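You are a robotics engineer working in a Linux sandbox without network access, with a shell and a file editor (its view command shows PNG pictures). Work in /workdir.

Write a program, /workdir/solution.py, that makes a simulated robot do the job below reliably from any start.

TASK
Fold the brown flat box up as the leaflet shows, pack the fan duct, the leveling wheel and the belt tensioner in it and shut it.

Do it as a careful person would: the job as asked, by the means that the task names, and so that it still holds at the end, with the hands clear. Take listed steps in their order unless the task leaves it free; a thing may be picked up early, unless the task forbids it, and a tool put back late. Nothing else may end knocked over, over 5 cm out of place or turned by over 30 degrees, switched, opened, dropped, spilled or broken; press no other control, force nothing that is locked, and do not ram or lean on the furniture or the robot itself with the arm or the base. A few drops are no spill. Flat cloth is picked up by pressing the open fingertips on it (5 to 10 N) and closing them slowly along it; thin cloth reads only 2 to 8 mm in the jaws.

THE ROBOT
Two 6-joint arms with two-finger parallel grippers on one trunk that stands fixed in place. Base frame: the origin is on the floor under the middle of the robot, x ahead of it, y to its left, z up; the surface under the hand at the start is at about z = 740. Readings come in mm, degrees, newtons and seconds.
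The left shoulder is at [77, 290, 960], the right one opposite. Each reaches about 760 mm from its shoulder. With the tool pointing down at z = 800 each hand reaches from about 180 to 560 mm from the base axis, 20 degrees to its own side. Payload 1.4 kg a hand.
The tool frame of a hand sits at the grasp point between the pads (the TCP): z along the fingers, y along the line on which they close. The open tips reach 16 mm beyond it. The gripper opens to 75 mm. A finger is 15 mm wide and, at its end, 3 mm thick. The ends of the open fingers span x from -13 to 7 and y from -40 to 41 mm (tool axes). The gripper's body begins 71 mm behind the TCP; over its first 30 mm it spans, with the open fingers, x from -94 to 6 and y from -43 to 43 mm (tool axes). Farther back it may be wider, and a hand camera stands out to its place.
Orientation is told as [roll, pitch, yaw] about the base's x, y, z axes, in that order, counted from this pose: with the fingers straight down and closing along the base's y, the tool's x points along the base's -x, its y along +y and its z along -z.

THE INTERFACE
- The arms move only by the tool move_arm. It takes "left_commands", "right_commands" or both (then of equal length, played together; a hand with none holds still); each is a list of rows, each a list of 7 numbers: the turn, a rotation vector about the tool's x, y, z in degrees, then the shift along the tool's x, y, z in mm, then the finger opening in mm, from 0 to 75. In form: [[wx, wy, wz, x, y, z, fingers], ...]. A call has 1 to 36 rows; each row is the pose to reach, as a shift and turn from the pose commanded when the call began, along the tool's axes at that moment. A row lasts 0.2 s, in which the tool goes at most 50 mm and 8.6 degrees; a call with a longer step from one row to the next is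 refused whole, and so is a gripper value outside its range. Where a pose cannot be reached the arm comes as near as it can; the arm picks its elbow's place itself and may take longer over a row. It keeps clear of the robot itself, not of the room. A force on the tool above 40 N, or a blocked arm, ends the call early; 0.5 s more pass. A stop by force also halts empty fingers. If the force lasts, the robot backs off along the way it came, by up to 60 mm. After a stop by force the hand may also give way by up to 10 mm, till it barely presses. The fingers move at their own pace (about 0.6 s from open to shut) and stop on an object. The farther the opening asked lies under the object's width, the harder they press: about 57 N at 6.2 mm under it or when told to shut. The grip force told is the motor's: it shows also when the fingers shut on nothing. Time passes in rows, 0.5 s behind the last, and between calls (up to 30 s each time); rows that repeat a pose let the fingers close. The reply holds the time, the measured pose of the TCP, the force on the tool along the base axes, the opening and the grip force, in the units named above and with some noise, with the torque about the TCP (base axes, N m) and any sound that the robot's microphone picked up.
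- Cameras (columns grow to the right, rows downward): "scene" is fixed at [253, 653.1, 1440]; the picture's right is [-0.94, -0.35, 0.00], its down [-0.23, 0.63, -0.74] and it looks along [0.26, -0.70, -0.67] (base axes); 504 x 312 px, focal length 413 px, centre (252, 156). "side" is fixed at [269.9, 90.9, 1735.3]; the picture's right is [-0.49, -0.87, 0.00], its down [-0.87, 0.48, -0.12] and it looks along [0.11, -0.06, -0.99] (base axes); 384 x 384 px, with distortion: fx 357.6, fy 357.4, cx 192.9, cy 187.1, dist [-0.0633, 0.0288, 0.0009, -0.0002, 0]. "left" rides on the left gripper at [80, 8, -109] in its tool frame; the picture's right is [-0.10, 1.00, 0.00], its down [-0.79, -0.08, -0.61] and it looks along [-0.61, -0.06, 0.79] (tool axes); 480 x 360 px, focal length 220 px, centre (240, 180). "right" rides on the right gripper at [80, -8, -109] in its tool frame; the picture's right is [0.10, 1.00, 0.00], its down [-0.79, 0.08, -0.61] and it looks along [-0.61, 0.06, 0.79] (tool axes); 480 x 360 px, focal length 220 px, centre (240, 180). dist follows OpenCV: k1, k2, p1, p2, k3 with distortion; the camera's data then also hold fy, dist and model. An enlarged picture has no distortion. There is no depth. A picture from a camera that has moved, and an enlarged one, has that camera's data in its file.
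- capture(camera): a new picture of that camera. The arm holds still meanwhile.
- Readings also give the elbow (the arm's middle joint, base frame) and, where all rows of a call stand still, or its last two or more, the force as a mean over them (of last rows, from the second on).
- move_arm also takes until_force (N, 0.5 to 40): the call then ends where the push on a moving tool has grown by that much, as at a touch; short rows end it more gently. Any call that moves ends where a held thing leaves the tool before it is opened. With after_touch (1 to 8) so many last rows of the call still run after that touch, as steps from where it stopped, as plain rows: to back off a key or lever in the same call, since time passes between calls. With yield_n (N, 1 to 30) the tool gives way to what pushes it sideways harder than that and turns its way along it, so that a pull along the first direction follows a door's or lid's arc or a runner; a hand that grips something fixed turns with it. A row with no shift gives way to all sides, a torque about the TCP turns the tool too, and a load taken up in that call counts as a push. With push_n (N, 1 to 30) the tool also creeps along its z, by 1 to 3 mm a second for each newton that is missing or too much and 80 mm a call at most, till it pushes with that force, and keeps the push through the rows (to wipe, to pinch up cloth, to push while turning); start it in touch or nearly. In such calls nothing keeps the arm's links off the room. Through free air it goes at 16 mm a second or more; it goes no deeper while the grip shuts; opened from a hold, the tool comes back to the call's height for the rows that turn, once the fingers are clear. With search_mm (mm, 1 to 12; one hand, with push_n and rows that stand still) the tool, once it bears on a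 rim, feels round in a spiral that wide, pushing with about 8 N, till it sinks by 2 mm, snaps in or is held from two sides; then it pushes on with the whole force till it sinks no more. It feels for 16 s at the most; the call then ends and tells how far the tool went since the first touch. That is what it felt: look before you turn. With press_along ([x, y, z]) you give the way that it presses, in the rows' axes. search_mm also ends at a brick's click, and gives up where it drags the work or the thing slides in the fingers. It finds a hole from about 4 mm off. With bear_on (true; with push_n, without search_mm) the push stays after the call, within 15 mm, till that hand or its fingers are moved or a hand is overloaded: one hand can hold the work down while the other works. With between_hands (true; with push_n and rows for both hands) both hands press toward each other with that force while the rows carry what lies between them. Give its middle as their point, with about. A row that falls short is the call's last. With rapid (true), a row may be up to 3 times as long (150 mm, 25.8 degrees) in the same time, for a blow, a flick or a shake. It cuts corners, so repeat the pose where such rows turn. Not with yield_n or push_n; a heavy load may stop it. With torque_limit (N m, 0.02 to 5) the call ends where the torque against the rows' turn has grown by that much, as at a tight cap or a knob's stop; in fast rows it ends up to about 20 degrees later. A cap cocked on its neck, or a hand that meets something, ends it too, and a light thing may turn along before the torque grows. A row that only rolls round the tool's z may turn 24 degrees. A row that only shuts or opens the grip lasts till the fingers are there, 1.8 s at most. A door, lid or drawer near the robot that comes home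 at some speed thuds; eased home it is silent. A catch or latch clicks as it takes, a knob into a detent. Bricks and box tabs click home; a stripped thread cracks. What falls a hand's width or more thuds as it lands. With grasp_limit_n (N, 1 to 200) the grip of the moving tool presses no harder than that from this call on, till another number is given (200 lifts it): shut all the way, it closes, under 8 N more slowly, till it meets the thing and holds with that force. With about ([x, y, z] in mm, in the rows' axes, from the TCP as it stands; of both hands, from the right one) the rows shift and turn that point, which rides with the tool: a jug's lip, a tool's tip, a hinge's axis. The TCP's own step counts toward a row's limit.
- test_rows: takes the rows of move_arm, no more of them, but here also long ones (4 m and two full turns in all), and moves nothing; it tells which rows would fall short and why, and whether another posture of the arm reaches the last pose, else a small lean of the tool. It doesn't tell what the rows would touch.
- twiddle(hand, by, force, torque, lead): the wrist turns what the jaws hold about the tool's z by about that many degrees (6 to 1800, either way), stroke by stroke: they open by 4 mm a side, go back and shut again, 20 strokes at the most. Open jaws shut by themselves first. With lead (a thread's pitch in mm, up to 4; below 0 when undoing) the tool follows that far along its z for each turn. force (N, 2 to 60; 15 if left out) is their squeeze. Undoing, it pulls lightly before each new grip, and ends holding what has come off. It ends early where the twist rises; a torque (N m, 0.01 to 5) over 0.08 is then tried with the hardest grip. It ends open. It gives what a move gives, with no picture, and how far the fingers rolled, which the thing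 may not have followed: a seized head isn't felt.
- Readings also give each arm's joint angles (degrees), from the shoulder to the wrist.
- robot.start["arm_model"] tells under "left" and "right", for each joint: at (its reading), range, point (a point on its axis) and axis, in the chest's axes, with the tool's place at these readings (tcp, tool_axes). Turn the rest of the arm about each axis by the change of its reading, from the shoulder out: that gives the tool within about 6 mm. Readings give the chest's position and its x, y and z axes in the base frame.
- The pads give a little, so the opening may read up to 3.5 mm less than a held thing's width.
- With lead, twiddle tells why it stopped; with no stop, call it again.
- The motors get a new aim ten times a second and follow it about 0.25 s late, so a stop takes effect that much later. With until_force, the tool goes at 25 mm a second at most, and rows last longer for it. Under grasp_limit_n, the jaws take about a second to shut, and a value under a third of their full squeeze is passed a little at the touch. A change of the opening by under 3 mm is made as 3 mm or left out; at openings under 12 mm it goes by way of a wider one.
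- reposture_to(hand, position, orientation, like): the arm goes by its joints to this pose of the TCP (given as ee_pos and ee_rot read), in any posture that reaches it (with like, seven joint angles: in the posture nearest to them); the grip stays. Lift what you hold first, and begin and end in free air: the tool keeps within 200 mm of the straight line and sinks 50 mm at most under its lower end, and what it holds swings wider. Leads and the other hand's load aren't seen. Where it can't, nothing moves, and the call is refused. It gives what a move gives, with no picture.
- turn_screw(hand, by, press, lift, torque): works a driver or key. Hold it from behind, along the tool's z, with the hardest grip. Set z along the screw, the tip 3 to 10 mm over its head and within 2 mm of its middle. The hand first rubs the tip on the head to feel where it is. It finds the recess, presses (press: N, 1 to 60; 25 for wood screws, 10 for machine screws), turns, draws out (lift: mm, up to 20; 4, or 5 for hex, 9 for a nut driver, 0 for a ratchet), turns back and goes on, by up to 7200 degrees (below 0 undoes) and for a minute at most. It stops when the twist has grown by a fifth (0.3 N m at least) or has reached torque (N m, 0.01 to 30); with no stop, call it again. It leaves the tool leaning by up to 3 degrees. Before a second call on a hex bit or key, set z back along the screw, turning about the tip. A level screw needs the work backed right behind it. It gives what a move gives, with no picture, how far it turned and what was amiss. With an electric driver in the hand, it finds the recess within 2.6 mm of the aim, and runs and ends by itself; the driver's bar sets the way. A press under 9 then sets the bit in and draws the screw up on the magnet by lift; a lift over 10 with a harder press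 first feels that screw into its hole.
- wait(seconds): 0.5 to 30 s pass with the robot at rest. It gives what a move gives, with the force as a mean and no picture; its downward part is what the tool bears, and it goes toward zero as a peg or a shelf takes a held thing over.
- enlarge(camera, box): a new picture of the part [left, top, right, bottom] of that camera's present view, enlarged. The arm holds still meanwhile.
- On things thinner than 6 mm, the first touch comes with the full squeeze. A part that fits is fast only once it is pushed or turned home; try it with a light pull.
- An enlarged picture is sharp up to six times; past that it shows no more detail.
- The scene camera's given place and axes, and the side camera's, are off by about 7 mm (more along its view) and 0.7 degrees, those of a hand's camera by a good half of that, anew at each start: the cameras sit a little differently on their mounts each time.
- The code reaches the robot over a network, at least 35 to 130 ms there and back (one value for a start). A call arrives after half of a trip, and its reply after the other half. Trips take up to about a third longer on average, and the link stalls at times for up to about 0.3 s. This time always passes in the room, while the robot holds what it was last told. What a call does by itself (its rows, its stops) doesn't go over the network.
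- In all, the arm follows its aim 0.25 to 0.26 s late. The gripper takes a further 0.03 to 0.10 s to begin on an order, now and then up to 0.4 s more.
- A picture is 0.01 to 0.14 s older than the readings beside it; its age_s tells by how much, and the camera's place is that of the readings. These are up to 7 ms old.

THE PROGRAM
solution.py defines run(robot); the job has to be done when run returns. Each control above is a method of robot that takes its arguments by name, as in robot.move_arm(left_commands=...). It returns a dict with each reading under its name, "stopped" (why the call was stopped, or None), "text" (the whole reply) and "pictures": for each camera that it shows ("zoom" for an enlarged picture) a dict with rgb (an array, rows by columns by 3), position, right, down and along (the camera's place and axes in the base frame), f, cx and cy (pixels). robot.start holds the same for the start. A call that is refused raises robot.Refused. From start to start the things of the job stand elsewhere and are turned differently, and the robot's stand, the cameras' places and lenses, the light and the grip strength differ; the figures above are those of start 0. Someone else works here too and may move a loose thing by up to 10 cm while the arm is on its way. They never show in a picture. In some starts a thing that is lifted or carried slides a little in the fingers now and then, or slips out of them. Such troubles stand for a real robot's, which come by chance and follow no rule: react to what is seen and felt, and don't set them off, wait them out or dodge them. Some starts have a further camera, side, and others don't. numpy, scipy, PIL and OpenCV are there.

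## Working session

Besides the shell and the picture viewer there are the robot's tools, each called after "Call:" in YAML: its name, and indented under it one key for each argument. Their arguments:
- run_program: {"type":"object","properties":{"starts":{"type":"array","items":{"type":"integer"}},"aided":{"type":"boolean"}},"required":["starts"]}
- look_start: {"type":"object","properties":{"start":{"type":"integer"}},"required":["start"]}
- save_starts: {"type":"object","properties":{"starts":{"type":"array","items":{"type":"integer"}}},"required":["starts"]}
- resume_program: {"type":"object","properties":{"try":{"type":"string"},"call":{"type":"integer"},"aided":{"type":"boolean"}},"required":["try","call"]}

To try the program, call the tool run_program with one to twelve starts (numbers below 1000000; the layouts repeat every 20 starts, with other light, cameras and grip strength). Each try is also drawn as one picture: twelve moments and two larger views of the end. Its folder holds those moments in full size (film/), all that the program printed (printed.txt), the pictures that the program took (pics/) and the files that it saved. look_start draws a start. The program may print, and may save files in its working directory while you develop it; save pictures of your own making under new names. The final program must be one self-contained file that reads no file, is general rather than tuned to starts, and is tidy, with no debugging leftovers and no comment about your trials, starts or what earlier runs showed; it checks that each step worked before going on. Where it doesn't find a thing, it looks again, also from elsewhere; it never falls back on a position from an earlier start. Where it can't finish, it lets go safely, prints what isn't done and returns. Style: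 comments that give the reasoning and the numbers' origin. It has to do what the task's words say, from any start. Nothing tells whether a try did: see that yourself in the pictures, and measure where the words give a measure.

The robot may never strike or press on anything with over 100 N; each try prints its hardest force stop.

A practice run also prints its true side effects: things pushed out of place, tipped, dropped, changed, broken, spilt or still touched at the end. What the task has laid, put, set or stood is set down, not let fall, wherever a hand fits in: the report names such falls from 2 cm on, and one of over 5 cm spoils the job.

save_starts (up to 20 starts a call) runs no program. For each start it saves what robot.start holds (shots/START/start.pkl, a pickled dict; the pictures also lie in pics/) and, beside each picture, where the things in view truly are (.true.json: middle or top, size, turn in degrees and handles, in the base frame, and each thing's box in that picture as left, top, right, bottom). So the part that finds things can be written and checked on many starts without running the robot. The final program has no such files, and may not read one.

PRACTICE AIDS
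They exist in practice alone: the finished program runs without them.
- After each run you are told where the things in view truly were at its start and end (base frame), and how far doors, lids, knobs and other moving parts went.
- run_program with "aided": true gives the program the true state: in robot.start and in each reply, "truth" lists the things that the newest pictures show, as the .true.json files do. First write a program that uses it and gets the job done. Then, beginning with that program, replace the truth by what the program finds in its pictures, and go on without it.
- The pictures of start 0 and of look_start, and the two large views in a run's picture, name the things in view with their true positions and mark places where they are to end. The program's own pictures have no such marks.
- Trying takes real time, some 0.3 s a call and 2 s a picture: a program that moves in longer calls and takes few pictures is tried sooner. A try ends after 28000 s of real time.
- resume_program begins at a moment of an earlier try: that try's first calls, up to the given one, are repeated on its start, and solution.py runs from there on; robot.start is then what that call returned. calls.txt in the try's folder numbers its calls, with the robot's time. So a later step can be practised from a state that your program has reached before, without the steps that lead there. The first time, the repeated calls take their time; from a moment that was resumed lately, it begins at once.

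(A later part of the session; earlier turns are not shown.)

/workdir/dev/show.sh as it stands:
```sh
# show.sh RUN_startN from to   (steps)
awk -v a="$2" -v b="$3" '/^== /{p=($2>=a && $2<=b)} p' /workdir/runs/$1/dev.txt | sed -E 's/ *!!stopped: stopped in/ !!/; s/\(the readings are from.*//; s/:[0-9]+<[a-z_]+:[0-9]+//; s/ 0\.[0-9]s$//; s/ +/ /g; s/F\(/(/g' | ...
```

Call:
run_program:
  starts: [1,7,4,8,10,14,17,19]
  aided: true

```text
start 1: the program ran to its end; ended at 541 s after 275 calls; force stops 0; side effects: none; picture: runs/057_start1/film.png
truly, at the start (base frame, mm): brown flat box middle [329.0, 150.0, 741.0], turned -106.0 degrees; fan duct middle [351.0, -102.0, 753.0], turned -106.0 degrees; brown flat box inside top [331.0, 149.0, 743.0], turned -106.0 degrees; leveling wheel middle [425.0, -132.0, 753.0], turned -112.0 degrees; belt tensioner middle [499.0, -162.0, 753.0], turned -120.0 degrees; brown flat box left side middle [357.0, 249.0, 741.0], turned to 0.0 degrees (shut 90.0, open 0.0); brown flat box back wall middle [414.0, 126.0, 741.0], turned to -0.0 degrees (shut 90.0, open 0.0); folded green t-shirt middle [280.0, -628.0, 750.0], turned -1.0 degrees; brown flat box left back ear middle [442.0, 225.0, 741.0], turned to 0.0 degrees (shut 90.0, open 0.0); brown flat box front wall middle [244.0, 174.0, 741.0], turned to -0.0 degrees (shut 90.0, open 0.0); brown flat box left front ear middle [271.0, 274.0, 741.0], turned to -0.0 degrees (shut 90.0, open 0.0); brown flat box wall top middle [220.0, 181.0, 741.0], turned to -0.0 degrees (shut 90.0, open 0.0); brown flat box right side middle [301.0, 51.0, 741.0], turned to 0.0 degrees (shut 90.0, open 0.0); brown flat box right back ear middle [385.0, 27.0, 741.0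], turned to 0.0 degrees (shut 90.0, open 0.0); brown flat box lid middle [494.0, 103.0, 741.0], turned to -0.0 degrees (shut 90.0, open 0.0); brown flat box inner wall middle [197.0, 188.0, 741.0], turned to 0.0 degrees (shut 90.0, open 0.0)
truly, at the end (base frame, mm): brown flat box middle [372.0, 138.0, 741.0], turned 17.0 degrees; fan duct middle [329.0, 155.0, 752.0], turned 17.0 degrees; brown flat box inside top [372.0, 140.0, 743.0], turned 17.0 degrees; leveling wheel middle [401.0, 180.0, 752.0], turned -58.0 degrees; belt tensioner middle [377.0, 124.0, 752.0], turned 16.0 degrees; spares tray middle [425.0, -132.0, 744.0], turned -112.0 degrees; brown flat box left front ear middle [338.0, 62.0, 763.0], turned to 89.5 degrees (shut 90.0, open 0.0); brown flat box wall top middle [390.0, 77.0, 784.0], turned to 91.7 degrees (shut 90.0, open 0.0); brown flat box back wall middle [353.0, 203.0, 763.0], turned to 87.3 degrees (shut 90.0, open 0.0); brown flat box front wall middle [391.0, 74.0, 763.0], turned to 89.3 degrees (shut 90.0, open 0.0); brown flat box inner wall middle [389.0, 81.0, 763.0], turned to 87.4 degrees (shut 90.0, open 0.0); brown flat box left back ear middle [299.0, 183.0, 763.0], turned to 89.3 degrees (shut 90.0, open 0.0); brown flat box right back ear middle [408.0, 215.0, 763.0], turned to 89.4 degrees (shut 90.0, open 0.0); brown flat box lid flap middle [388.0, 85.0, 761.0], turned to 84.0 degrees (shut 90.0, open 0.0); brown flat box left side middle [294.0, 115.0, 763.0], turned to 89.7 degrees (shut 90.0, open 0.0); brown flat box right front ear middle [442.0, 93.0, 763.0], turned to 89.6 degrees (shut 90.0, open 0.0)
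truly, parts that move: brown flat box left side turns from 90 (shut) to 0 (open) degrees: 0 at the start, 0 to 140 on the way, 89.7 at the end; brown flat box back wall turns from 90 (shut) to 0 (open) degrees: -0 at the start, -1 to 88.3 on the way, 87.3 at the end; brown flat box left back ear turns from 90 (shut) to 0 (open) degrees: 0 at the start, -11.8 to 147 on the way, 89.3 at the end; brown flat box front wall turns from 90 (shut) to 0 (open) degrees: -0 at the start, -0 to 94.3 on the way, 89.3 at the end; brown flat box left front ear turns from 90 (shut) to 0 (open) degrees: -0 at the start, -11.8 to 128.9 on the way, 89.5 at the end; brown flat box wall top turns from 90 (shut) to 0 (open) degrees: -0 at the start, -0 to 97.1 on the way, 91.7 at the end; brown flat box right side turns from 90 (shut) to 0 (open) degrees: 0 at the start, 0 to 141.3 on the way, 90.8 at the end; brown flat box right back ear turns from 90 (shut) to 0 (open) degrees: 0 at the start, -14.6 to 153.6 on the way, 89.4 at the end
The box is folded, packed and shut.

start 7: the program ran to its end; ended at 590 s after 303 calls; force stops 0; side effects: none; picture: runs/057_start7/film.png
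truly, at the start (base frame, mm): brown flat box middle [425.0, 127.0, 741.0], turned -101.0 degrees; fan duct middle [427.0, -137.0, 753.0], turned -78.0 degrees; brown flat box inside top [427.0, 127.0, 743.0], turned -101.0 degrees; leveling wheel middle [506.0, -128.0, 753.0], turned -84.0 degrees; belt tensioner middle [586.0, -120.0, 753.0], turned -92.0 degrees; brown flat box inner wall middle [290.0, 154.0, 741.0], turned to 0.0 degrees (shut 90.0, open 0.0); brown flat box wall top middle [314.0, 150.0, 741.0], turned to -0.0 degrees (shut 90.0, open 0.0); brown flat box front wall middle [338.0, 145.0, 741.0], turned to -0.0 degrees (shut 90.0, open 0.0); brown flat box right front ear middle [316.0, 44.0, 741.0], turned to -0.0 degrees (shut 90.0, open 0.0); brown flat box left front ear middle [357.0, 246.0, 741.0], turned to -0.0 degrees (shut 90.0, open 0.0); brown flat box right side middle [405.0, 26.0, 741.0], turned to 0.0 degrees (shut 90.0, open 0.0); spares tray middle [506.0, -128.0, 744.0], turned -84.0 degrees; brown flat box left side middle [445.0, 229.0, 741.0], turned to 0.0 degrees (shut 90.0, open 0.0); brown flat box right back ear middle [491.0, 9.0, 741.0], turned to 0.0 degrees (shut 90.0, open 0.0); brown flat box back wall middle [512.0, 110.0, 741.0], turned to -0.0 degrees (shut 90.0, open 0.0); brown flat box left back ear middle [531.0, 211.0, 741.0], turned to 0.0 degrees (shut 90.0, open 0.0)
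truly, at the end (base frame, mm): brown flat box middle [373.0, 138.0, 741.0], turned 17.0 degrees; fan duct middle [333.0, 153.0, 752.0], turned 18.0 degrees; brown flat box inside top [373.0, 140.0, 743.0], turned 17.0 degrees; leveling wheel middle [399.0, 175.0, 752.0], turned -27.0 degrees; belt tensioner middle [382.0, 122.0, 752.0], turned 16.0 degrees; spares tray middle [506.0, -128.0, 744.0], turned -84.0 degrees; brown flat box left front ear middle [340.0, 62.0, 763.0], turned to 89.5 degrees (shut 90.0, open 0.0); brown flat box wall top middle [392.0, 78.0, 784.0], turned to 93.5 degrees (shut 90.0, open 0.0); brown flat box back wall middle [353.0, 203.0, 763.0], turned to 87.3 degrees (shut 90.0, open 0.0); brown flat box front wall middle [393.0, 75.0, 763.0], turned to 89.3 degrees (shut 90.0, open 0.0); brown flat box right back ear middle [409.0, 216.0, 763.0], turned to 89.4 degrees (shut 90.0, open 0.0); brown flat box left back ear middle [300.0, 182.0, 763.0], turned to 89.3 degrees (shut 90.0, open 0.0); brown flat box inner wall middle [391.0, 81.0, 763.0], turned to 85.5 degrees (shut 90.0, open 0.0); brown flat box lid flap middle [389.0, 86.0, 761.0], turned to 83.9 degrees (shut 90.0, open 0.0); brown flat box lid middle [371.0, 145.0, 781.0], turned to 95.5 degrees (shut 90.0, open 0.0); brown flat box left side middle [295.0, 115.0, 763.0], turned to 89.7 degrees (shut 90.0, open 0.0)
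truly, parts that move: brown flat box inner wall turns from 90 (shut) to 0 (open) degrees: 0 at the start, -9 to 103.3 on the way, 85.5 at the end; brown flat box wall top turns from 90 (shut) to 0 (open) degrees: -0 at the start, -0 to 98.2 on the way, 93.5 at the end; brown flat box front wall turns from 90 (shut) to 0 (open) degrees: -0 at the start, -0.1 to 93.8 on the way, 89.3 at the end; brown flat box right front ear turns from 90 (shut) to 0 (open) degrees: -0 at the start, -14.2 to 127.8 on the way, 89.6 at the end; brown flat box left front ear turns from 90 (shut) to 0 (open) degrees: -0 at the start, -11.1 to 131.8 on the way, 89.5 at the end; brown flat box right side turns from 90 (shut) to 0 (open) degrees: 0 at the start, -0.1 to 141.2 on the way, 90.6 at the end; brown flat box left side turns from 90 (shut) to 0 (open) degrees: 0 at the start, 0 to 139.7 on the way, 89.7 at the end; brown flat box right back ear turns from 90 (shut) to 0 (open) degrees: 0 at the start, -14.2 to 154.5 on the way, 89.4 at the end
start the front wall: not yet
The box is folded, packed and shut.

start 4: the program ran to its end; ended at 567 s after 286 calls; force stops 0; side effects: none; picture: runs/057_start4/film.png
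truly, at the start (base frame, mm): brown flat box middle [377.0, 76.0, 741.0], turned -93.0 degrees; fan duct middle [403.0, -149.0, 753.0], turned -83.0 degrees; brown flat box inside top [379.0, 76.0, 743.0], turned -93.0 degrees; leveling wheel middle [483.0, -149.0, 753.0], turned -89.0 degrees; belt tensioner middle [563.0, -148.0, 753.0], turned -97.0 degrees; brown flat box front wall middle [289.0, 81.0, 741.0], turned to -0.0 degrees (shut 90.0, open 0.0); brown flat box wall top middle [264.0, 83.0, 741.0], turned to -0.0 degrees (shut 90.0, open 0.0); brown flat box inner wall middle [240.0, 84.0, 741.0], turned to 0.0 degrees (shut 90.0, open 0.0); brown flat box left front ear middle [293.0, 184.0, 741.0], turned to -0.0 degrees (shut 90.0, open 0.0); brown flat box left side middle [383.0, 179.0, 741.0], turned to 0.0 degrees (shut 90.0, open 0.0); brown flat box right front ear middle [282.0, -22.0, 741.0], turned to -0.0 degrees (shut 90.0, open 0.0); brown flat box right side middle [372.0, -27.0, 741.0], turned to 0.0 degrees (shut 90.0, open 0.0); spares tray middle [483.0, -149.0, 744.0], turned -89.0 degrees; brown flat box back wall middle [466.0, 72.0, 741.0], turned to -0.0 degrees (shut 90.0, open 0.0); brown flat box left back ear middle [470.0, 175.0, 741.0], turned to 0.0 degrees (shut 90.0, open 0.0); brown flat box right back ear middle [459.0, -31.0, 741.0], turned to 0.0 degrees (shut 90.0, open 0.0)
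truly, at the end (base frame, mm): brown flat box middle [377.0, 129.0, 742.0], turned 16.0 degrees; fan duct middle [335.0, 145.0, 752.0], turned 17.0 degrees; brown flat box inside top [376.0, 131.0, 743.0], turned 16.0 degrees; leveling wheel middle [403.0, 165.0, 752.0], turned -33.0 degrees; belt tensioner middle [381.0, 114.0, 752.0], turned 16.0 degrees; spares tray middle [483.0, -149.0, 744.0], turned -89.0 degrees; brown flat box left front ear middle [342.0, 53.0, 763.0], turned to 89.5 degrees (shut 90.0, open 0.0); brown flat box wall top middle [394.0, 68.0, 784.0], turned to 95.0 degrees (shut 90.0, open 0.0); brown flat box front wall middle [395.0, 65.0, 763.0], turned to 89.4 degrees (shut 90.0, open 0.0); brown flat box inner wall middle [393.0, 72.0, 763.0], turned to 84.0 degrees (shut 90.0, open 0.0); brown flat box lid flap middle [392.0, 76.0, 762.0], turned to 84.1 degrees (shut 90.0, open 0.0); brown flat box back wall middle [358.0, 194.0, 763.0], turned to 87.3 degrees (shut 90.0, open 0.0); brown flat box left back ear middle [304.0, 174.0, 763.0], turned to 89.3 degrees (shut 90.0, open 0.0); brown flat box left side middle [298.0, 107.0, 763.0], turned to 89.8 degrees (shut 90.0, open 0.0); brown flat box right front ear middle [446.0, 83.0, 763.0], turned to 89.5 degrees (shut 90.0, open 0.0); brown flat box left lid wing middle [302.0, 113.0, 766.0], turned to 93.6 degrees (shut 90.0, open 0.0)
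truly, parts that move: brown flat box front wall turns from 90 (shut) to 0 (open) degrees: -0 at the start, -0 to 92.1 on the way, 89.4 at the end; brown flat box wall top turns from 90 (shut) to 0 (open) degrees: -0 at the start, -0 to 97.4 on the way, 95 at the end; brown flat box inner wall turns from 90 (shut) to 0 (open) degrees: 0 at the start, -8.6 to 102.5 on the way, 84 at the end; brown flat box left front ear turns from 90 (shut) to 0 (open) degrees: -0 at the start, -12.9 to 130.4 on the way, 89.5 at the end; brown flat box left side turns from 90 (shut) to 0 (open) degrees: 0 at the start, 0 to 140.5 on the way, 89.8 at the end; brown flat box right front ear turns from 90 (shut) to 0 (open) degrees: -0 at the start, -20.9 to 130.5 on the way, 89.5 at the end; brown flat box right side turns from 90 (shut) to 0 (open) degrees: 0 at the start, -0.1 to 143.6 on the way, 90.5 at the end; brown flat box back wall turns from 90 (shut) to 0 (open) degrees: -0 at the start, -0 to 88.7 on the way, 87.3 at the end
The box is folded, packed and shut.

start 8: the program ran to its end; ended at 611 s after 303 calls; force stops 0; side effects: none; picture: runs/057_start8/film.png
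truly, at the start (base frame, mm): brown flat box middle [449.0, 145.0, 741.0], turned -70.0 degrees; fan duct middle [446.0, -108.0, 753.0], turned -86.0 degrees; brown flat box inside top [451.0, 145.0, 743.0], turned -70.0 degrees; leveling wheel middle [526.0, -111.0, 753.0], turned -92.0 degrees; belt tensioner middle [606.0, -114.0, 753.0], turned -100.0 degrees; brown flat box left side middle [415.0, 242.0, 741.0], turned to 0.0 degrees (shut 90.0, open 0.0); brown flat box left front ear middle [330.0, 212.0, 741.0], turned to -0.0 degrees (shut 90.0, open 0.0); brown flat box front wall middle [366.0, 115.0, 741.0], turned to -0.0 degrees (shut 90.0, open 0.0); brown flat box wall top middle [343.0, 107.0, 741.0], turned to -0.0 degrees (shut 90.0, open 0.0); folded green t-shirt middle [380.0, -628.0, 750.0], turned -1.0 degrees; brown flat box inner wall middle [320.0, 99.0, 741.0], turned to 0.0 degrees (shut 90.0, open 0.0); brown flat box left back ear middle [497.0, 271.0, 741.0], turned to 0.0 degrees (shut 90.0, open 0.0); brown flat box back wall middle [533.0, 174.0, 741.0], turned to -0.0 degrees (shut 90.0, open 0.0); brown flat box right side middle [484.0, 48.0, 741.0], turned to 0.0 degrees (shut 90.0, open 0.0); brown flat box right front ear middle [399.0, 18.0, 741.0], turned to -0.0 degrees (shut 90.0, open 0.0); brown flat box left lid wing middle [582.0, 291.0, 741.0], turned to 0.0 degrees (shut 90.0, open 0.0)
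truly, at the end (base frame, mm): brown flat box middle [374.0, 135.0, 741.0], turned 17.0 degrees; brown flat box inside top [374.0, 137.0, 743.0], turned 17.0 degrees; leveling wheel middle [400.0, 170.0, 752.0], turned -36.0 degrees; belt tensioner middle [380.0, 117.0, 752.0], turned 17.0 degrees; spares tray middle [526.0, -111.0, 744.0], turned -92.0 degrees; brown flat box left front ear middle [341.0, 59.0, 763.0], turned to 89.5 degrees (shut 90.0, open 0.0); brown flat box wall top middle [393.0, 75.0, 784.0], turned to 93.2 degrees (shut 90.0, open 0.0); brown flat box back wall middle [355.0, 200.0, 763.0], turned to 87.2 degrees (shut 90.0, open 0.0); brown flat box front wall middle [394.0, 71.0, 763.0], turned to 89.3 degrees (shut 90.0, open 0.0); brown flat box left back ear middle [301.0, 180.0, 763.0], turned to 89.3 degrees (shut 90.0, open 0.0); brown flat box right back ear middle [410.0, 213.0, 763.0], turned to 89.4 degrees (shut 90.0, open 0.0); brown flat box inner wall middle [392.0, 78.0, 763.0], turned to 85.8 degrees (shut 90.0, open 0.0); brown flat box lid flap middle [390.0, 83.0, 762.0], turned to 84.3 degrees (shut 90.0, open 0.0); brown flat box left side middle [296.0, 112.0, 763.0], turned to 89.7 degrees (shut 90.0, open 0.0); brown flat box left lid wing middle [300.0, 118.0, 766.0], turned to 93.3 degrees (shut 90.0, open 0.0); brown flat box lid middle [372.0, 142.0, 782.0], turned to 95.2 degrees (shut 90.0, open 0.0)
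truly, parts that move: brown flat box left side turns from 90 (shut) to 0 (open) degrees: 0 at the start, 0 to 139 on the way, 89.7 at the end; brown flat box left front ear turns from 90 (shut) to 0 (open) degrees: -0 at the start, -9.6 to 131.5 on the way, 89.5 at the end; brown flat box front wall turns from 90 (shut) to 0 (open) degrees: -0 at the start, -0 to 93.2 on the way, 89.3 at the end; brown flat box wall top turns from 90 (shut) to 0 (open) degrees: -0 at the start, -0 to 98 on the way, 93.2 at the end; brown flat box inner wall turns from 90 (shut) to 0 (open) degrees: 0 at the start, -9.3 to 110.1 on the way, 85.8 at the end; brown flat box left back ear turns from 90 (shut) to 0 (open) degrees: 0 at the start, -9.6 to 149.4 on the way, 89.3 at the end; brown flat box back wall turns from 90 (shut) to 0 (open) degrees: -0 at the start, -0 to 88.3 on the way, 87.2 at the end; brown flat box right side turns from 90 (shut) to 0 (open) degrees: 0 at the start, -0.1 to 140.3 on the way, 90.2 at the end
fold the left wing in: not yet
pack the belt tensioner: the belt tensioner is not in the fingers
The box is folded, packed and shut.

start 10: the program ran to its end; ended at 653 s after 323 calls; force stops 1, the hardest at 40 N; side effects: none; picture: runs/057_start10/film.png
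truly, at the start (base frame, mm): brown flat box middle [450.0, 88.0, 741.0], turned -96.0 degrees; fan duct middle [430.0, -179.0, 753.0], turned -94.0 degrees; brown flat box inside top [452.0, 88.0, 743.0], turned -96.0 degrees; leveling wheel middle [509.0, -193.0, 753.0], turned -100.0 degrees; belt tensioner middle [587.0, -207.0, 753.0], turned -108.0 degrees; brown flat box inner wall middle [314.0, 103.0, 741.0], turned to 0.0 degrees (shut 90.0, open 0.0); brown flat box wall top middle [338.0, 100.0, 741.0], turned to -0.0 degrees (shut 90.0, open 0.0); brown flat box front wall middle [363.0, 98.0, 741.0], turned to -0.0 degrees (shut 90.0, open 0.0); brown flat box left front ear middle [372.0, 200.0, 741.0], turned to -0.0 degrees (shut 90.0, open 0.0); brown flat box right front ear middle [349.0, -5.0, 741.0], turned to -0.0 degrees (shut 90.0, open 0.0); brown flat box left side middle [462.0, 191.0, 741.0], turned to 0.0 degrees (shut 90.0, open 0.0); spares tray middle [509.0, -193.0, 744.0], turned -100.0 degrees; brown flat box right side middle [439.0, -15.0, 741.0], turned to 0.0 degrees (shut 90.0, open 0.0); brown flat box back wall middle [538.0, 78.0, 741.0], turned to -0.0 degrees (shut 90.0, open 0.0); brown flat box left back ear middle [549.0, 181.0, 741.0], turned to 0.0 degrees (shut 90.0, open 0.0); brown flat box right back ear middle [526.0, -24.0, 741.0], turned to 0.0 degrees (shut 90.0, open 0.0)
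truly, at the end (base frame, mm): brown flat box middle [374.0, 141.0, 741.0], turned 15.0 degrees; fan duct middle [333.0, 154.0, 752.0], turned 17.0 degrees; brown flat box inside top [373.0, 142.0, 743.0], turned 15.0 degrees; leveling wheel middle [400.0, 175.0, 752.0], turned -37.0 degrees; belt tensioner middle [380.0, 119.0, 752.0], turned 16.0 degrees; spares tray middle [509.0, -193.0, 744.0], turned -100.0 degrees; brown flat box left front ear middle [338.0, 65.0, 763.0], turned to 89.5 degrees (shut 90.0, open 0.0); brown flat box back wall middle [356.0, 206.0, 763.0], turned to 87.3 degrees (shut 90.0, open 0.0); brown flat box wall top middle [390.0, 79.0, 784.0], turned to 92.9 degrees (shut 90.0, open 0.0); brown flat box left back ear middle [302.0, 187.0, 763.0], turned to 89.3 degrees (shut 90.0, open 0.0); brown flat box right back ear middle [412.0, 217.0, 762.0], turned to 89.4 degrees (shut 90.0, open 0.0); brown flat box front wall middle [391.0, 76.0, 763.0], turned to 89.3 degrees (shut 90.0, open 0.0); brown flat box inner wall middle [389.0, 83.0, 763.0], turned to 86.1 degrees (shut 90.0, open 0.0); brown flat box lid flap middle [388.0, 88.0, 761.0], turned to 83.8 degrees (shut 90.0, open 0.0); brown flat box lid middle [372.0, 148.0, 781.0], turned to 95.6 degrees (shut 90.0, open 0.0); brown flat box right front ear middle [443.0, 94.0, 763.0], turned to 89.6 degrees (shut 90.0, open 0.0)
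truly, parts that move: brown flat box inner wall turns from 90 (shut) to 0 (open) degrees: 0 at the start, -9.1 to 109.7 on the way, 86.1 at the end; brown flat box wall top turns from 90 (shut) to 0 (open) degrees: -0 at the start, -0 to 98.1 on the way, 92.9 at the end; brown flat box front wall turns from 90 (shut) to 0 (open) degrees: -0 at the start, -0 to 93.2 on the way, 89.3 at the end; brown flat box left front ear turns from 90 (shut) to 0 (open) degrees: -0 at the start, -8.4 to 130.7 on the way, 89.5 at the end; brown flat box right front ear turns from 90 (shut) to 0 (open) degrees: -0 at the start, -16.8 to 128.5 on the way, 89.6 at the end; brown flat box left side turns from 90 (shut) to 0 (open) degrees: 0 at the start, -0.1 to 138.4 on the way, 89.7 at the end; brown flat box right side turns from 90 (shut) to 0 (open) degrees: 0 at the start, -0.1 to 142 on the way, 90.9 at the end; brown flat box back wall turns from 90 (shut) to 0 (open) degrees: -0 at the start, -0 to 87.4 on the way, 87.3 at the end
pack the belt tensioner: the belt tensioner is not in the fingers
shut the lid: stopped in row 14 (left hand): the force on the tool passed its limit at 40 N (the readings are from after the stop); the commanded pose is now the measured one
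The box is folded, packed and shut.

start 14: the program ran to its end; ended at 506 s after 293 calls; force stops 0; side effects: none; picture: runs/057_start14/film.png
truly, at the start (base frame, mm): brown flat box middle [354.0, 60.0, 741.0], turned -93.0 degrees; fan duct middle [324.0, -186.0, 753.0], turned -88.0 degrees; brown flat box inside top [355.0, 60.0, 743.0], turned -93.0 degrees; leveling wheel middle [404.0, -193.0, 753.0], turned -94.0 degrees; belt tensioner middle [483.0, -199.0, 753.0], turned -102.0 degrees; brown flat box front wall middle [266.0, 64.0, 741.0], turned to -0.0 degrees (shut 90.0, open 0.0); brown flat box wall top middle [241.0, 65.0, 741.0], turned to -0.0 degrees (shut 90.0, open 0.0); brown flat box inner wall middle [216.0, 67.0, 741.0], turned to 0.0 degrees (shut 90.0, open 0.0); brown flat box right front ear middle [259.0, -39.0, 741.0], turned to -0.0 degrees (shut 90.0, open 0.0); brown flat box right side middle [349.0, -43.0, 741.0], turned to 0.0 degrees (shut 90.0, open 0.0); brown flat box left front ear middle [268.0, 167.0, 741.0], turned to -0.0 degrees (shut 90.0, open 0.0); brown flat box left side middle [359.0, 163.0, 741.0], turned to 0.0 degrees (shut 90.0, open 0.0); brown flat box back wall middle [442.0, 56.0, 741.0], turned to -0.0 degrees (shut 90.0, open 0.0); brown flat box right back ear middle [437.0, -47.0, 741.0], turned to 0.0 degrees (shut 90.0, open 0.0); spares tray middle [404.0, -193.0, 744.0], turned -94.0 degrees; brown flat box left back ear middle [446.0, 159.0, 741.0], turned to 0.0 degrees (shut 90.0, open 0.0)
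truly, at the end (base frame, mm): brown flat box middle [368.0, 166.0, 741.0], turned -4.0 degrees; fan duct middle [324.0, -186.0, 753.0], turned -88.0 degrees; brown flat box inside top [368.0, 167.0, 743.0], turned -4.0 degrees; leveling wheel middle [404.0, -193.0, 753.0], turned -94.0 degrees; belt tensioner middle [483.0, -199.0, 753.0], turned -102.0 degrees; spares tray middle [404.0, -193.0, 744.0], turned -94.0 degrees; brown flat box left lid wing middle [289.0, 346.0, 747.0], turned to 1.0 degrees (shut 90.0, open 0.0); brown flat box lid flap middle [387.0, 415.0, 751.0], turned to -0.0 degrees (shut 90.0, open 0.0); brown flat box lid middle [381.0, 336.0, 747.0], turned to -0.2 degrees (shut 90.0, open 0.0); brown flat box left back ear middle [304.0, 236.0, 771.0], turned to 86.2 degrees (shut 90.0, open 0.0); brown flat box inner wall middle [362.0, 76.0, 809.0], turned to -1.4 degrees (shut 90.0, open 0.0); brown flat box back wall middle [375.0, 254.0, 743.0], turned to 3.0 degrees (shut 90.0, open 0.0); brown flat box wall top middle [362.0, 83.0, 785.0], turned to 5.5 degrees (shut 90.0, open 0.0); brown flat box right lid wing middle [474.0, 332.0, 748.0], turned to 5.7 degrees (shut 90.0, open 0.0); brown flat box right back ear middle [443.0, 225.0, 772.0], turned to 85.8 degrees (shut 90.0, open 0.0); brown flat box front wall middle [363.0, 92.0, 762.0], turned to 69.1 degrees (shut 90.0, open 0.0)
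truly, parts that move: brown flat box front wall turns from 90 (shut) to 0 (open) degrees: -0 at the start, -0 to 118.9 on the way, 69.1 at the end; brown flat box wall top turns from 90 (shut) to 0 (open) degrees: -0 at the start, -0.1 to 23 on the way, 5.5 at the end; brown flat box inner wall turns from 90 (shut) to 0 (open) degrees: 0 at the start, -5.8 to 13.9 on the way, -1.4 at the end; brown flat box right front ear turns from 90 (shut) to 0 (open) degrees: -0 at the start, -1.5 to 157.7 on the way, 93.7 at the end; brown flat box right side turns from 90 (shut) to 0 (open) degrees: 0 at the start, -0.1 to 135.1 on the way, 62.7 at the end; brown flat box left front ear turns from 90 (shut) to 0 (open) degrees: -0 at the start, -7.8 to 156.6 on the way, 93.4 at the end; brown flat box left side turns from 90 (shut) to 0 (open) degrees: 0 at the start, -0.1 to 138.2 on the way, 63.9 at the end; brown flat box back wall turns from 90 (shut) to 0 (open) degrees: -0 at the start, -0 to 16.6 on the way, 3 at the end
start the front wall: not yet
start the front wall: not yet
start the front wall: not yet
lock the front wall: not yet
lock the front wall: not yet
lock the front wall: not yet
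lock the front wall: not yet
lock the front wall: not yet
Not done: could not lock the front wall.

start 17: the program ran to its end; ended at 572 s after 287 calls; force stops 0; side effects: none; picture: runs/057_start17/film.png
truly, at the start (base frame, mm): brown flat box middle [448.0, 136.0, 741.0], turned -71.0 degrees; fan duct middle [449.0, -100.0, 753.0], turned -106.0 degrees; brown flat box inside top [450.0, 137.0, 743.0], turned -71.0 degrees; leveling wheel middle [523.0, -130.0, 753.0], turned -112.0 degrees; belt tensioner middle [597.0, -159.0, 753.0], turned -120.0 degrees; folded green t-shirt middle [381.0, -628.0, 750.0], turned -1.0 degrees; brown flat box left front ear middle [330.0, 205.0, 741.0], turned to -0.0 degrees (shut 90.0, open 0.0); brown flat box inner wall middle [318.0, 92.0, 741.0], turned to 0.0 degrees (shut 90.0, open 0.0); brown flat box wall top middle [341.0, 100.0, 741.0], turned to -0.0 degrees (shut 90.0, open 0.0); brown flat box front wall middle [365.0, 108.0, 741.0], turned to -0.0 degrees (shut 90.0, open 0.0); brown flat box left side middle [415.0, 234.0, 741.0], turned to 0.0 degrees (shut 90.0, open 0.0); brown flat box right front ear middle [396.0, 10.0, 741.0], turned to -0.0 degrees (shut 90.0, open 0.0); brown flat box right side middle [481.0, 38.0, 741.0], turned to 0.0 degrees (shut 90.0, open 0.0); brown flat box left back ear middle [498.0, 262.0, 741.0], turned to 0.0 degrees (shut 90.0, open 0.0); brown flat box back wall middle [532.0, 165.0, 741.0], turned to -0.0 degrees (shut 90.0, open 0.0); brown flat box right back ear middle [564.0, 67.0, 741.0], turned to 0.0 degrees (shut 90.0, open 0.0)
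truly, at the end (base frame, mm): brown flat box middle [370.0, 137.0, 741.0], turned 17.0 degrees; fan duct middle [331.0, 150.0, 752.0], turned 17.0 degrees; brown flat box inside top [370.0, 139.0, 743.0], turned 17.0 degrees; leveling wheel middle [397.0, 172.0, 752.0], turned -55.0 degrees; belt tensioner middle [376.0, 120.0, 752.0], turned 17.0 degrees; spares tray middle [523.0, -130.0, 744.0], turned -112.0 degrees; brown flat box left front ear middle [337.0, 60.0, 763.0], turned to 89.5 degrees (shut 90.0, open 0.0); brown flat box wall top middle [389.0, 76.0, 784.0], turned to 92.6 degrees (shut 90.0, open 0.0); brown flat box back wall middle [350.0, 202.0, 763.0], turned to 87.3 degrees (shut 90.0, open 0.0); brown flat box front wall middle [390.0, 73.0, 763.0], turned to 89.3 degrees (shut 90.0, open 0.0); brown flat box inner wall middle [388.0, 80.0, 763.0], turned to 86.4 degrees (shut 90.0, open 0.0); brown flat box right back ear middle [406.0, 215.0, 763.0], turned to 89.4 degrees (shut 90.0, open 0.0); brown flat box left back ear middle [297.0, 180.0, 763.0], turned to 89.3 degrees (shut 90.0, open 0.0); brown flat box lid flap middle [387.0, 84.0, 761.0], turned to 83.8 degrees (shut 90.0, open 0.0); brown flat box right front ear middle [441.0, 93.0, 763.0], turned to 89.5 degrees (shut 90.0, open 0.0); brown flat box left side middle [292.0, 113.0, 763.0], turned to 89.7 degrees (shut 90.0, open 0.0)
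truly, parts that move: brown flat box left front ear turns from 90 (shut) to 0 (open) degrees: -0 at the start, -11 to 131.2 on the way, 89.5 at the end; brown flat box inner wall turns from 90 (shut) to 0 (open) degrees: 0 at the start, -8.4 to 109.4 on the way, 86.4 at the end; brown flat box wall top turns from 90 (shut) to 0 (open) degrees: -0 at the start, -0 to 96.7 on the way, 92.6 at the end; brown flat box front wall turns from 90 (shut) to 0 (open) degrees: -0 at the start, -0 to 93.8 on the way, 89.3 at the end; brown flat box left side turns from 90 (shut) to 0 (open) degrees: 0 at the start, 0 to 139.7 on the way, 89.7 at the end; brown flat box right front ear turns from 90 (shut) to 0 (open) degrees: -0 at the start, -8.7 to 132 on the way, 89.5 at the end; brown flat box right side turns from 90 (shut) to 0 (open) degrees: 0 at the start, -0.1 to 138.5 on the way, 90 at the end; brown flat box left back ear turns from 90 (shut) to 0 (open) degrees: 0 at the start, -11 to 148.3 on the way, 89.3 at the end
fold the left wing in: not yet
The box is folded, packed and shut.

start 19: the program ran to its end; ended at 532 s after 268 calls; force stops 0; side effects: none; picture: runs/057_start19/film.png
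truly, at the start (base frame, mm): brown flat box middle [346.0, 139.0, 741.0], turned -60.0 degrees; fan duct middle [356.0, -104.0, 753.0], turned -89.0 degrees; brown flat box inside top [348.0, 140.0, 743.0], turned -60.0 degrees; leveling wheel middle [436.0, -111.0, 753.0], turned -95.0 degrees; belt tensioner middle [516.0, -118.0, 753.0], turned -103.0 degrees; brown flat box front wall middle [270.0, 96.0, 741.0], turned to -0.0 degrees (shut 90.0, open 0.0); brown flat box wall top middle [248.0, 84.0, 741.0], turned to -0.0 degrees (shut 90.0, open 0.0); brown flat box left side middle [296.0, 229.0, 741.0], turned to 0.0 degrees (shut 90.0, open 0.0); brown flat box left front ear middle [217.0, 184.0, 741.0], turned to -0.0 degrees (shut 90.0, open 0.0); brown flat box inner wall middle [227.0, 72.0, 741.0], turned to 0.0 degrees (shut 90.0, open 0.0); spares tray middle [436.0, -111.0, 744.0], turned -95.0 degrees; brown flat box right side middle [397.0, 50.0, 741.0], turned to 0.0 degrees (shut 90.0, open 0.0); brown flat box back wall middle [423.0, 183.0, 741.0], turned to -0.0 degrees (shut 90.0, open 0.0); brown flat box right front ear middle [319.0, 5.0, 741.0], turned to -0.0 degrees (shut 90.0, open 0.0); brown flat box left back ear middle [372.0, 272.0, 741.0], turned to 0.0 degrees (shut 90.0, open 0.0); brown flat box right back ear middle [473.0, 93.0, 741.0], turned to 0.0 degrees (shut 90.0, open 0.0)
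truly, at the end (base frame, mm): brown flat box middle [378.0, 132.0, 741.0], turned 18.0 degrees; fan duct middle [339.0, 145.0, 752.0], turned 18.0 degrees; brown flat box inside top [377.0, 134.0, 743.0], turned 18.0 degrees; leveling wheel middle [404.0, 168.0, 752.0], turned -45.0 degrees; belt tensioner middle [386.0, 115.0, 752.0], turned 18.0 degrees; spares tray middle [436.0, -111.0, 744.0], turned -95.0 degrees; brown flat box left front ear middle [345.0, 56.0, 763.0], turned to 89.5 degrees (shut 90.0, open 0.0); brown flat box wall top middle [397.0, 72.0, 784.0], turned to 94.9 degrees (shut 90.0, open 0.0); brown flat box front wall middle [398.0, 69.0, 763.0], turned to 89.4 degrees (shut 90.0, open 0.0); brown flat box back wall middle [357.0, 197.0, 763.0], turned to 87.3 degrees (shut 90.0, open 0.0); brown flat box inner wall middle [396.0, 76.0, 763.0], turned to 84.1 degrees (shut 90.0, open 0.0); brown flat box lid flap middle [395.0, 80.0, 761.0], turned to 83.8 degrees (shut 90.0, open 0.0); brown flat box right back ear middle [413.0, 210.0, 763.0], turned to 89.4 degrees (shut 90.0, open 0.0); brown flat box left back ear middle [304.0, 176.0, 763.0], turned to 89.3 degrees (shut 90.0, open 0.0); brown flat box left side middle [300.0, 108.0, 763.0], turned to 89.8 degrees (shut 90.0, open 0.0); brown flat box left lid wing middle [303.0, 114.0, 765.0], turned to 91.6 degrees (shut 90.0, open 0.0)
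truly, parts that move: brown flat box front wall turns from 90 (shut) to 0 (open) degrees: -0 at the start, -0 to 92.5 on the way, 89.4 at the end; brown flat box wall top turns from 90 (shut) to 0 (open) degrees: -0 at the start, -0 to 97.5 on the way, 94.9 at the end; brown flat box left side turns from 90 (shut) to 0 (open) degrees: 0 at the start, 0 to 139.9 on the way, 89.8 at the end; brown flat box left front ear turns from 90 (shut) to 0 (open) degrees: -0 at the start, -11.6 to 129.5 on the way, 89.5 at the end; brown flat box inner wall turns from 90 (shut) to 0 (open) degrees: 0 at the start, -8.7 to 106.3 on the way, 84.1 at the end; brown flat box right side turns from 90 (shut) to 0 (open) degrees: 0 at the start, -0.1 to 138.3 on the way, 90.5 at the end; brown flat box back wall turns from 90 (shut) to 0 (open) degrees: -0 at the start, -0.3 to 87.8 on the way, 87.3 at the end; brown flat box right front ear turns from 90 (shut) to 0 (open) degrees: -0 at the start, -8.2 to 131.9 on the way, 89.6 at the end
The box is folded, packed and shut.
```

```bash
cd /workdir; grep -m1 mount runs/057_start14/dev.txt; sh dev/show.sh 057_start14 8 10 150 | grep -v "travel\|take\|slide\|release" | head -90
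```

```text
mount {'left': array([ 0.5,  0.6, -1.6]), 'right': array([0., 0., 0.])} tray 1163
== 8 start the front wall (call 125)
128 LOOK lr [sc 175 n 200 sh 0.83 su 2] at(368 159 84) err(-2 1 -0)
129 217 start_front:1228 L(26 26 1) g0 (1 -3 22) R(-150 1 -1) g50 (-2 0 3) 
130 220 start_front:1229 L(24 25 1) g0 (6 -1 23) R(-125 1 2) g51 (-5 -3 0) 
131 222 steer R(-66 -7 63) g50 (-0 0 -2) 
132 224 steer R(-85 -3 58) g50 (0 1 -0) 
133 227 start_front:1237 L(23 25 1) g0 (5 -1 22) R(-85 -3 58) g50 (-0 0 0) 
134 230 start_front:1238 L(23 29 69) g0 (0 0 -1) R(-146 1 71) g50 (-0 0 -2) 
136 LOOK lr [sc 237 n 246 sh 0.90 su 1] at(367 159 84) err(-2 2 0) FW 1/0 WT -1/-0 IW -0/0
PRINT start the front wall: not yet
139 LOOK lr [sc 239 n 246 sh 0.89 su 1] at(367 159 84) err(-2 2 0)
140 235 start_front:1228 L(26 25 2) g0 (1 -1 22) R(-151 2 -3) g50 (-0 2 2) 
141 238 start_front:1229 L(24 26 2) g0 (6 -2 21) R(-124 -0 -1) g51 (-5 -4 -0) 
142 240 steer R(-110 -1 45) g50 (-6 -2 0) | IW 14 WT 16 FW 14
143 242 steer R(-68 -7 63) g50 (-4 3 0) | FW 0 WT 1 IW -1
144 245 start_front:1237 L(24 26 2) g0 (5 -1 22) R(-67 -7 64) g50 (-2 1 -0) 
145 247 start_front:1238 L(24 26 68) g0 (1 0 -2) R(-147 1 72) g50 (-4 5 -1) 
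147 LOOK lr [sc 248 n 251 sh 0.89 su 0] at(366 159 84) err(-2 2 0) FW 1/0 WT -1/1 IW -0/-1
PRINT start the front wall: not yet
150 LOOK lr [sc 264 n 257 sh 0.90 su 0] at(366 159 84) err(-2 2 0)
151 253 start_front:1228 L(27 26 1) g0 (0 -0 24) R(-150 3 -3) g50 (-0 -0 1) 
152 255 start_front:1229 L(25 26 2) g0 (6 -2 23) R(-125 1 1) g51 (-6 -2 -1) 
153 258 steer R(-62 -8 65) g50 (-0 0 -0) | WT 3 IW 1
154 260 steer R(-85 -2 59) g50 (-1 0 -1) 
155 263 start_front:1237 L(24 27 2) g0 (5 -2 23) R(-85 -2 59) g50 (-1 0 -0) | box(368 161 84 0)
156 265 start_front:1238 L(24 29 70) g0 (0 0 -4) R(-147 1 73) g50 (1 0 -2) | box(368 160 84 0)
158 LOOK lr [sc 250 n 250 sh 0.88 su 3] at(366 158 84) err(-2 2 0) FW -2/0 WT 10/3 IW -3/1
PRINT start the front wall: not yet
161 LOOK lr [sc 257 n 254 sh 0.89 su 1] at(366 158 84) err(-2 2 0) WT 8/3
162 271 start_front:1228 L(26 26 1) g0 (1 1 24) R(-150 3 -3) g50 (1 -1 2) 
163 273 start_front:1229 L(24 26 2) g0 (5 -2 22) R(-124 1 1) g51 (-13 4 0) 
164 275 steer R(-103 -0 50) g50 (-7 -0 2) | box(368 161 84 0) IW 14 WT 23 FW 20
165 277 steer R(-90 -3 54) g50 (-6 3 0) | IW 11 FW 33
166 280 start_front:1237 L(24 26 2) g0 (6 -1 23) R(-89 -3 54) g50 (-4 1 0) 
167 282 start_front:1238 L(23 27 71) g0 (0 -0 -4) R(-147 2 71) g50 (2 -3 -2) | box(368 160 84 0) IW 1 WT 8 FW 14
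169 LOOK lr [sc 260 n 257 sh 0.90 su 4] at(366 159 84) err(-2 2 0) FW 13/14 WT 13/8 IW -2/1
== 9 raise the front wall (call 169)
172 LOOK lr [sc 276 n 266 sh 0.92 su 1] at(366 158 84) err(-3 2 0)
173 289 front_up:1262 L(-1 26 1) g0 (4 -1 22) R(-119 -2 33) g40 (-2 2 0) | box(368 161 84 0) FW 20
174 291 front_up:1266 R(-120 -3 37) g2 (-1 0 -1) | box(368 160 84 0) IW 13 WT 22
175 296 front_up:1272 R(-57 -1 73) g2 (5 -11 -1) | IW -6 WT 3 LS 71 FW 92 LFE 93 RFE 93 RS 69
176 300 front_up:1274 L(-1 27 1) g0 (3 -1 22) R(-58 -1 72) g2 (-3 -4 -1) 
177 305 front_up:1276 L(-2 28 7) g0 (0 -3 -4) R(-109 1 101) g36 (1 1 -1) | IW 1 LFE 72 WT 9 FW 50 RFE 71
178 307 front_up:1279 L(-1 27 67) g0 (-0 0 -1) R(-134 0 110) g39 (2 -3 -1) 
180 LOOK lr [sc 315 n 305 sh 0.93 su 3] at(366 158 84) err(-2 2 0) FW 49/50 WT 12/9 IW -1/1 LS 71/71 LFE 69/72 RS 69/69 RFE 68/71
== 10 lock the front wall (call 180)
183 LOOK lr [sc 294 n 304 sh 0.86 su 2] at(366 157 84) err(-3 2 0)
184 314 front_over L(26 27 2) g0 (1 1 21) R(-145 1 31) g20 (-0 1 1) 
185 316 steer R(-107 -1 73) g58 (-3 1 -1) | FW 73 RFE 82 LFE 83
186 317 steer R(-86 -1 74) g58 (-1 1 1) | IW 4 WT 13 FW 83 RFE 87 LFE 87
187 318 steer R(-64 -1 68) g58 (-1 1 4) | IW 9 WT 18 FW 93 RFE 99 LFE 99
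188 320 steer R(-87 3 34) g58 (-2 -0 7) | WT 11 IW 2 RFE 97
189 322 steer R(-85 3 37) g58 (-5 2 10) | FW 97 LFE 110 RFE 108
190 324 steer R(-69 4 42) g35 (-6 2 11) | FW 102 LS 67 LFE 130 RFE 130 RS 66
191 326 front_over R(-64 3 40) g31 (-5 2 14) | FW 108 LS 64 LFE 147 RFE 147 RS 64
192 328 front_over R(-62 3 41) g31 (-4 1 10) | FW 110 LS 61 RS 61
193 330 steer R(-73 1 32) g58 (1 -0 7) | FW 113 LS 56 RS 56
194 332 steer R(-70 3 35) g36 (-4 2 7) | WT 9 FW 106 LFE 130 RFE 130
195 334 front_over R(-64 3 33) g33 (-4 1 12) | FW 113 LFE 152 RFE 152
196 335 front_over R(-63 3 34) g33 (-4 1 8) 
197 338 steer R(-79 1 28) g58 (2 -1 6) | FW 110 LS 52 LFE 136 RFE 136 RS 52
198 340 steer R(-72 3 35) g36 (-7 3 7) | FW 103 LS 57 LFE 119 RFE 119 RS 56
199 342 front_over R(-64 3 33) g33 (-4 1 11) | FW 114 LFE 153 RFE 153
200 344 front_over R(-62 3 34) g33 (-5 2 8) | LS 53 RS 53
201 345 front_over R(-88 1 39) g60 (0 -1 1) | FW 100 LS 57 LFE 112 RFE 111 RS 57
202 348 front_over L(25 27 68) g0 (0 -1 -3) R(-88 -3 99) g70 (0 -1 -1) | LS 64 FW 67 RFE 92 LFE 92 RS 63
204 LOOK lr [sc 191 n 258 sh 0.79 su 6] at(366 160 85) err(-1 2 1) FW 52/67 WT 30/9 IW 7/2 LS 64/64 LFE 69/92 RS 69/63 RFE 80/92
PRINT lock the front wall: not yet
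207 LOOK lr [sc 205 n 268 sh 0.80 su 6] at(366 159 85) err(-1 2 1) FW 51/67 WT 31/9 LFE 68/92 RS 68/63 RFE 80/92
208 356 front_over L(27 27 -2) g0 (5 0 22) R(-136 2 43) g20 (-1 1 1) 
209 358 steer R(-92 -2 71) g58 (-5 5 -0) | box(367 160 84 0) FW 84
210 359 steer R(-82 -1 62) g58 (-3 1 1) | FW 92 RFE 96 LFE 96
211 361 steer R(-77 1 55) g58 (-2 2 2) | WT 12 FW 97 RFE 106 LFE 107
212 363 steer R(-84 3 36) g58 (-0 -1 4) | LFE 109
213 364 steer R(-82 3 39) g58 (-4 1 7) | FW 102 LFE 125 RFE 123
214 366 steer R(-64 4 42) g36 (-6 1 9) | FW 111 LS 61 LFE 151 RFE 150 RS 61
215 368 front_over R(-61 3 40) g33 (-2 1 12) | box(367 160 85 0) FW 114 LS 56 LFE 154 RFE 154 RS 56
216 370 front_over R(-57 3 39) g32 (-1 0 8) | FW 118 LS 52 LFE 157 RFE 158 RS 52
217 373 steer R(-71 1 32) g58 (2 -2 5) | LS 48 LFE 148 RFE 148 RS 48
218 374 steer R(-70 3 36) g36 (-5 1 6) | WT 9 FW 108 LS 52 RFE 129 LFE 129 RS 52
219 376 front_over R(-62 3 33) g32 (-3 2 10) | FW 118 LFE 156 RFE 156
220 378 front_over R(-61 3 34) g32 (-4 1 8) | LS 49 RS 49
221 381 steer R(-81 0 30) g58 (0 -1 5) | FW 110 RFE 130 LFE 130
222 383 steer R(-71 3 37) g36 (-7 4 5) | FW 107 LS 54 LFE 128 RFE 128 RS 53
223 385 front_over R(-63 3 34) g32 (2 -4 12) | FW 117 LFE 156 RFE 156
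224 387 front_over R(-62 3 34) g32 (-3 1 8) | LS 50 RS 50
225 388 front_over R(-86 1 39) g60 (1 -2 2) | FW 105 LS 53 RFE 121 LFE 122 RS 52
226 391 front_over L(25 28 67) g0 (0 0 -2) R(-87 -3 100) g70 (-1 -0 1) | box(369 166 85 0) LS 64 FW 69 LFE 93 RFE 94 RS 63
228 LOOK lr [sc 252 n 279 sh 0.86 su 10] at(367 166 86) err(-0 1 1) FW 62/69 WT 22/9 IW 1/2 LS 64/64 LFE 70/93 RS 68/63 RFE 80/94
PRINT lock the front wall: not yet
```

```bash
cd /workdir; for s in 1 7 4 8 10 17 19; do echo "-- $s"; sh dev/show.sh 057_start$s 8 8 130 | grep -E "start_front|steer|PRINT" | sed -E 's/start_front:[0-9]+//; s/L\([^)]*\) g0 \([^)]*\)//' ; done
```

```text
-- 1
109 181   R(-144 -1 7) g50 (-1 1 5) 
110 183   R(-126 2 8) g51 (-13 3 3) 
111 186 steer R(-120 1 43) g51 (-9 -0 0) | IW 12 WT 12 FW 10
112 187 steer R(-113 1 52) g51 (-13 3 2) | IW 14 WT 22
113 188 steer R(-86 -0 58) g50 (-8 5 4) | WT 74 FW -0
114 191   R(-73 -1 61) g50 (-4 2 4) | IW 11 FW 3 WT 90
115 193   R(-146 2 72) g50 (-3 4 -0) | IW 1 WT 48 FW -0
-- 7
126 212   R(-143 0 6) g50 (0 0 4) 
127 214   R(-127 1 8) g51 (-13 2 4) 
128 216 steer R(-119 -1 43) g51 (-8 -0 1) | box(371 160 84 0) IW 12 WT 13 FW 10
129 218 steer R(-111 -0 53) g51 (-9 1 4) | IW 15 WT 26
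130 219 steer R(-61 -2 58) g50 (-1 1 2) | FW 0 WT 13 IW -2
131 222   R(-61 -2 58) g50 (-1 1 0) | box(371 159 84 0)
132 224   R(-146 1 72) g50 (1 -0 -1) 
PRINT start the front wall: not yet
138 229   R(-143 -0 6) g50 (-0 -1 4) 
139 232   R(-125 -1 8) g51 (-12 2 2) | box(371 160 84 0)
140 234 steer R(-90 -2 52) g50 (-4 1 -2) | IW 10 WT 52 FW 15
141 236 steer R(-94 -2 51) g50 (-4 2 -2) | WT 47
142 239   R(-94 -2 51) g50 (-4 2 -1) 
143 241   R(-147 1 71) g50 (-0 -1 -1) | IW 1 WT 24 FW 3
-- 4
124 208   R(-143 -0 6) g50 (1 -1 6) 
125 210   R(-129 -0 9) g51 (-13 4 4) 
126 213 steer R(-121 -1 42) g50 (-6 -2 0) | IW 12 WT 12 FW 10
127 214 steer R(-110 -0 53) g50 (-10 3 3) | IW 15 WT 32
128 215 steer R(-76 -1 60) g50 (-1 -2 4) | IW 12 FW 3 WT 87
129 218   R(-74 -1 61) g50 (-3 1 3) | WT 90
130 221   R(-147 1 72) g50 (0 0 -1) | IW 1 WT 48 FW 0
-- 8
120 210   R(-145 0 6) g51 (1 -0 4) 
121 212   R(-127 -1 7) g52 (-15 4 3) 
122 215 steer R(-119 -2 43) g50 (-8 -0 2) | IW 13 WT 14 FW 10
123 216 steer R(-111 -1 52) g49 (-10 2 3) | WT 27
124 217 steer R(-64 -1 57) g49 (-1 2 2) | FW 1 WT 23 IW -1
125 220   R(-64 0 57) g49 (-1 1 0) 
126 223   R(-148 3 70) g49 (4 -3 -1) 
-- 10
120 207   R(-144 -0 6) g51 (-1 1 4) | box(382 159 83 0)
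121 209   R(-128 1 7) g52 (-16 5 4) | box(382 159 84 0)
122 212 steer R(-118 0 46) g49 (-12 2 -0) | IW 13 WT 14 FW 11
123 213 steer R(-109 0 54) g49 (-11 4 3) | WT 34 FW 9
124 214 steer R(-67 -4 55) g49 (-3 2 1) | FW 0 WT 19 IW -1
125 217   R(-66 -4 55) g49 (-1 2 0) 
126 219   R(-146 1 72) g49 (4 -5 -2) 
-- 17
109 185   R(-144 -1 6) g50 (1 -1 4) 
110 187   R(-128 0 7) g50 (-12 2 4) 
111 190 steer R(-119 -1 44) g50 (-7 -2 1) | IW 13 WT 14 FW 10
112 191 steer R(-112 -0 51) g50 (-15 5 4) | WT 25
113 192 steer R(-63 -4 58) g50 (-2 1 0) | FW 1 WT 21 IW -1
114 195   R(-62 -4 58) g50 (-1 1 1) 
115 197   R(-145 1 70) g50 (0 0 -1) 
-- 19
109 183   R(-145 0 5) g50 (1 0 4) 
110 185   R(-128 -0 7) g51 (-4 -6 2) 
111 188 steer R(-120 -1 42) g51 (-10 1 0) | IW 12 WT 13 FW 11
112 189 steer R(-112 -1 51) g50 (-8 1 2) | IW 14 WT 23
113 190 steer R(-66 -2 59) g50 (-6 5 1) | FW 1 IW -1
114 193   R(-64 -3 60) g50 (-1 1 1) 
115 195   R(-147 1 71) g50 (2 -1 -2) 
```

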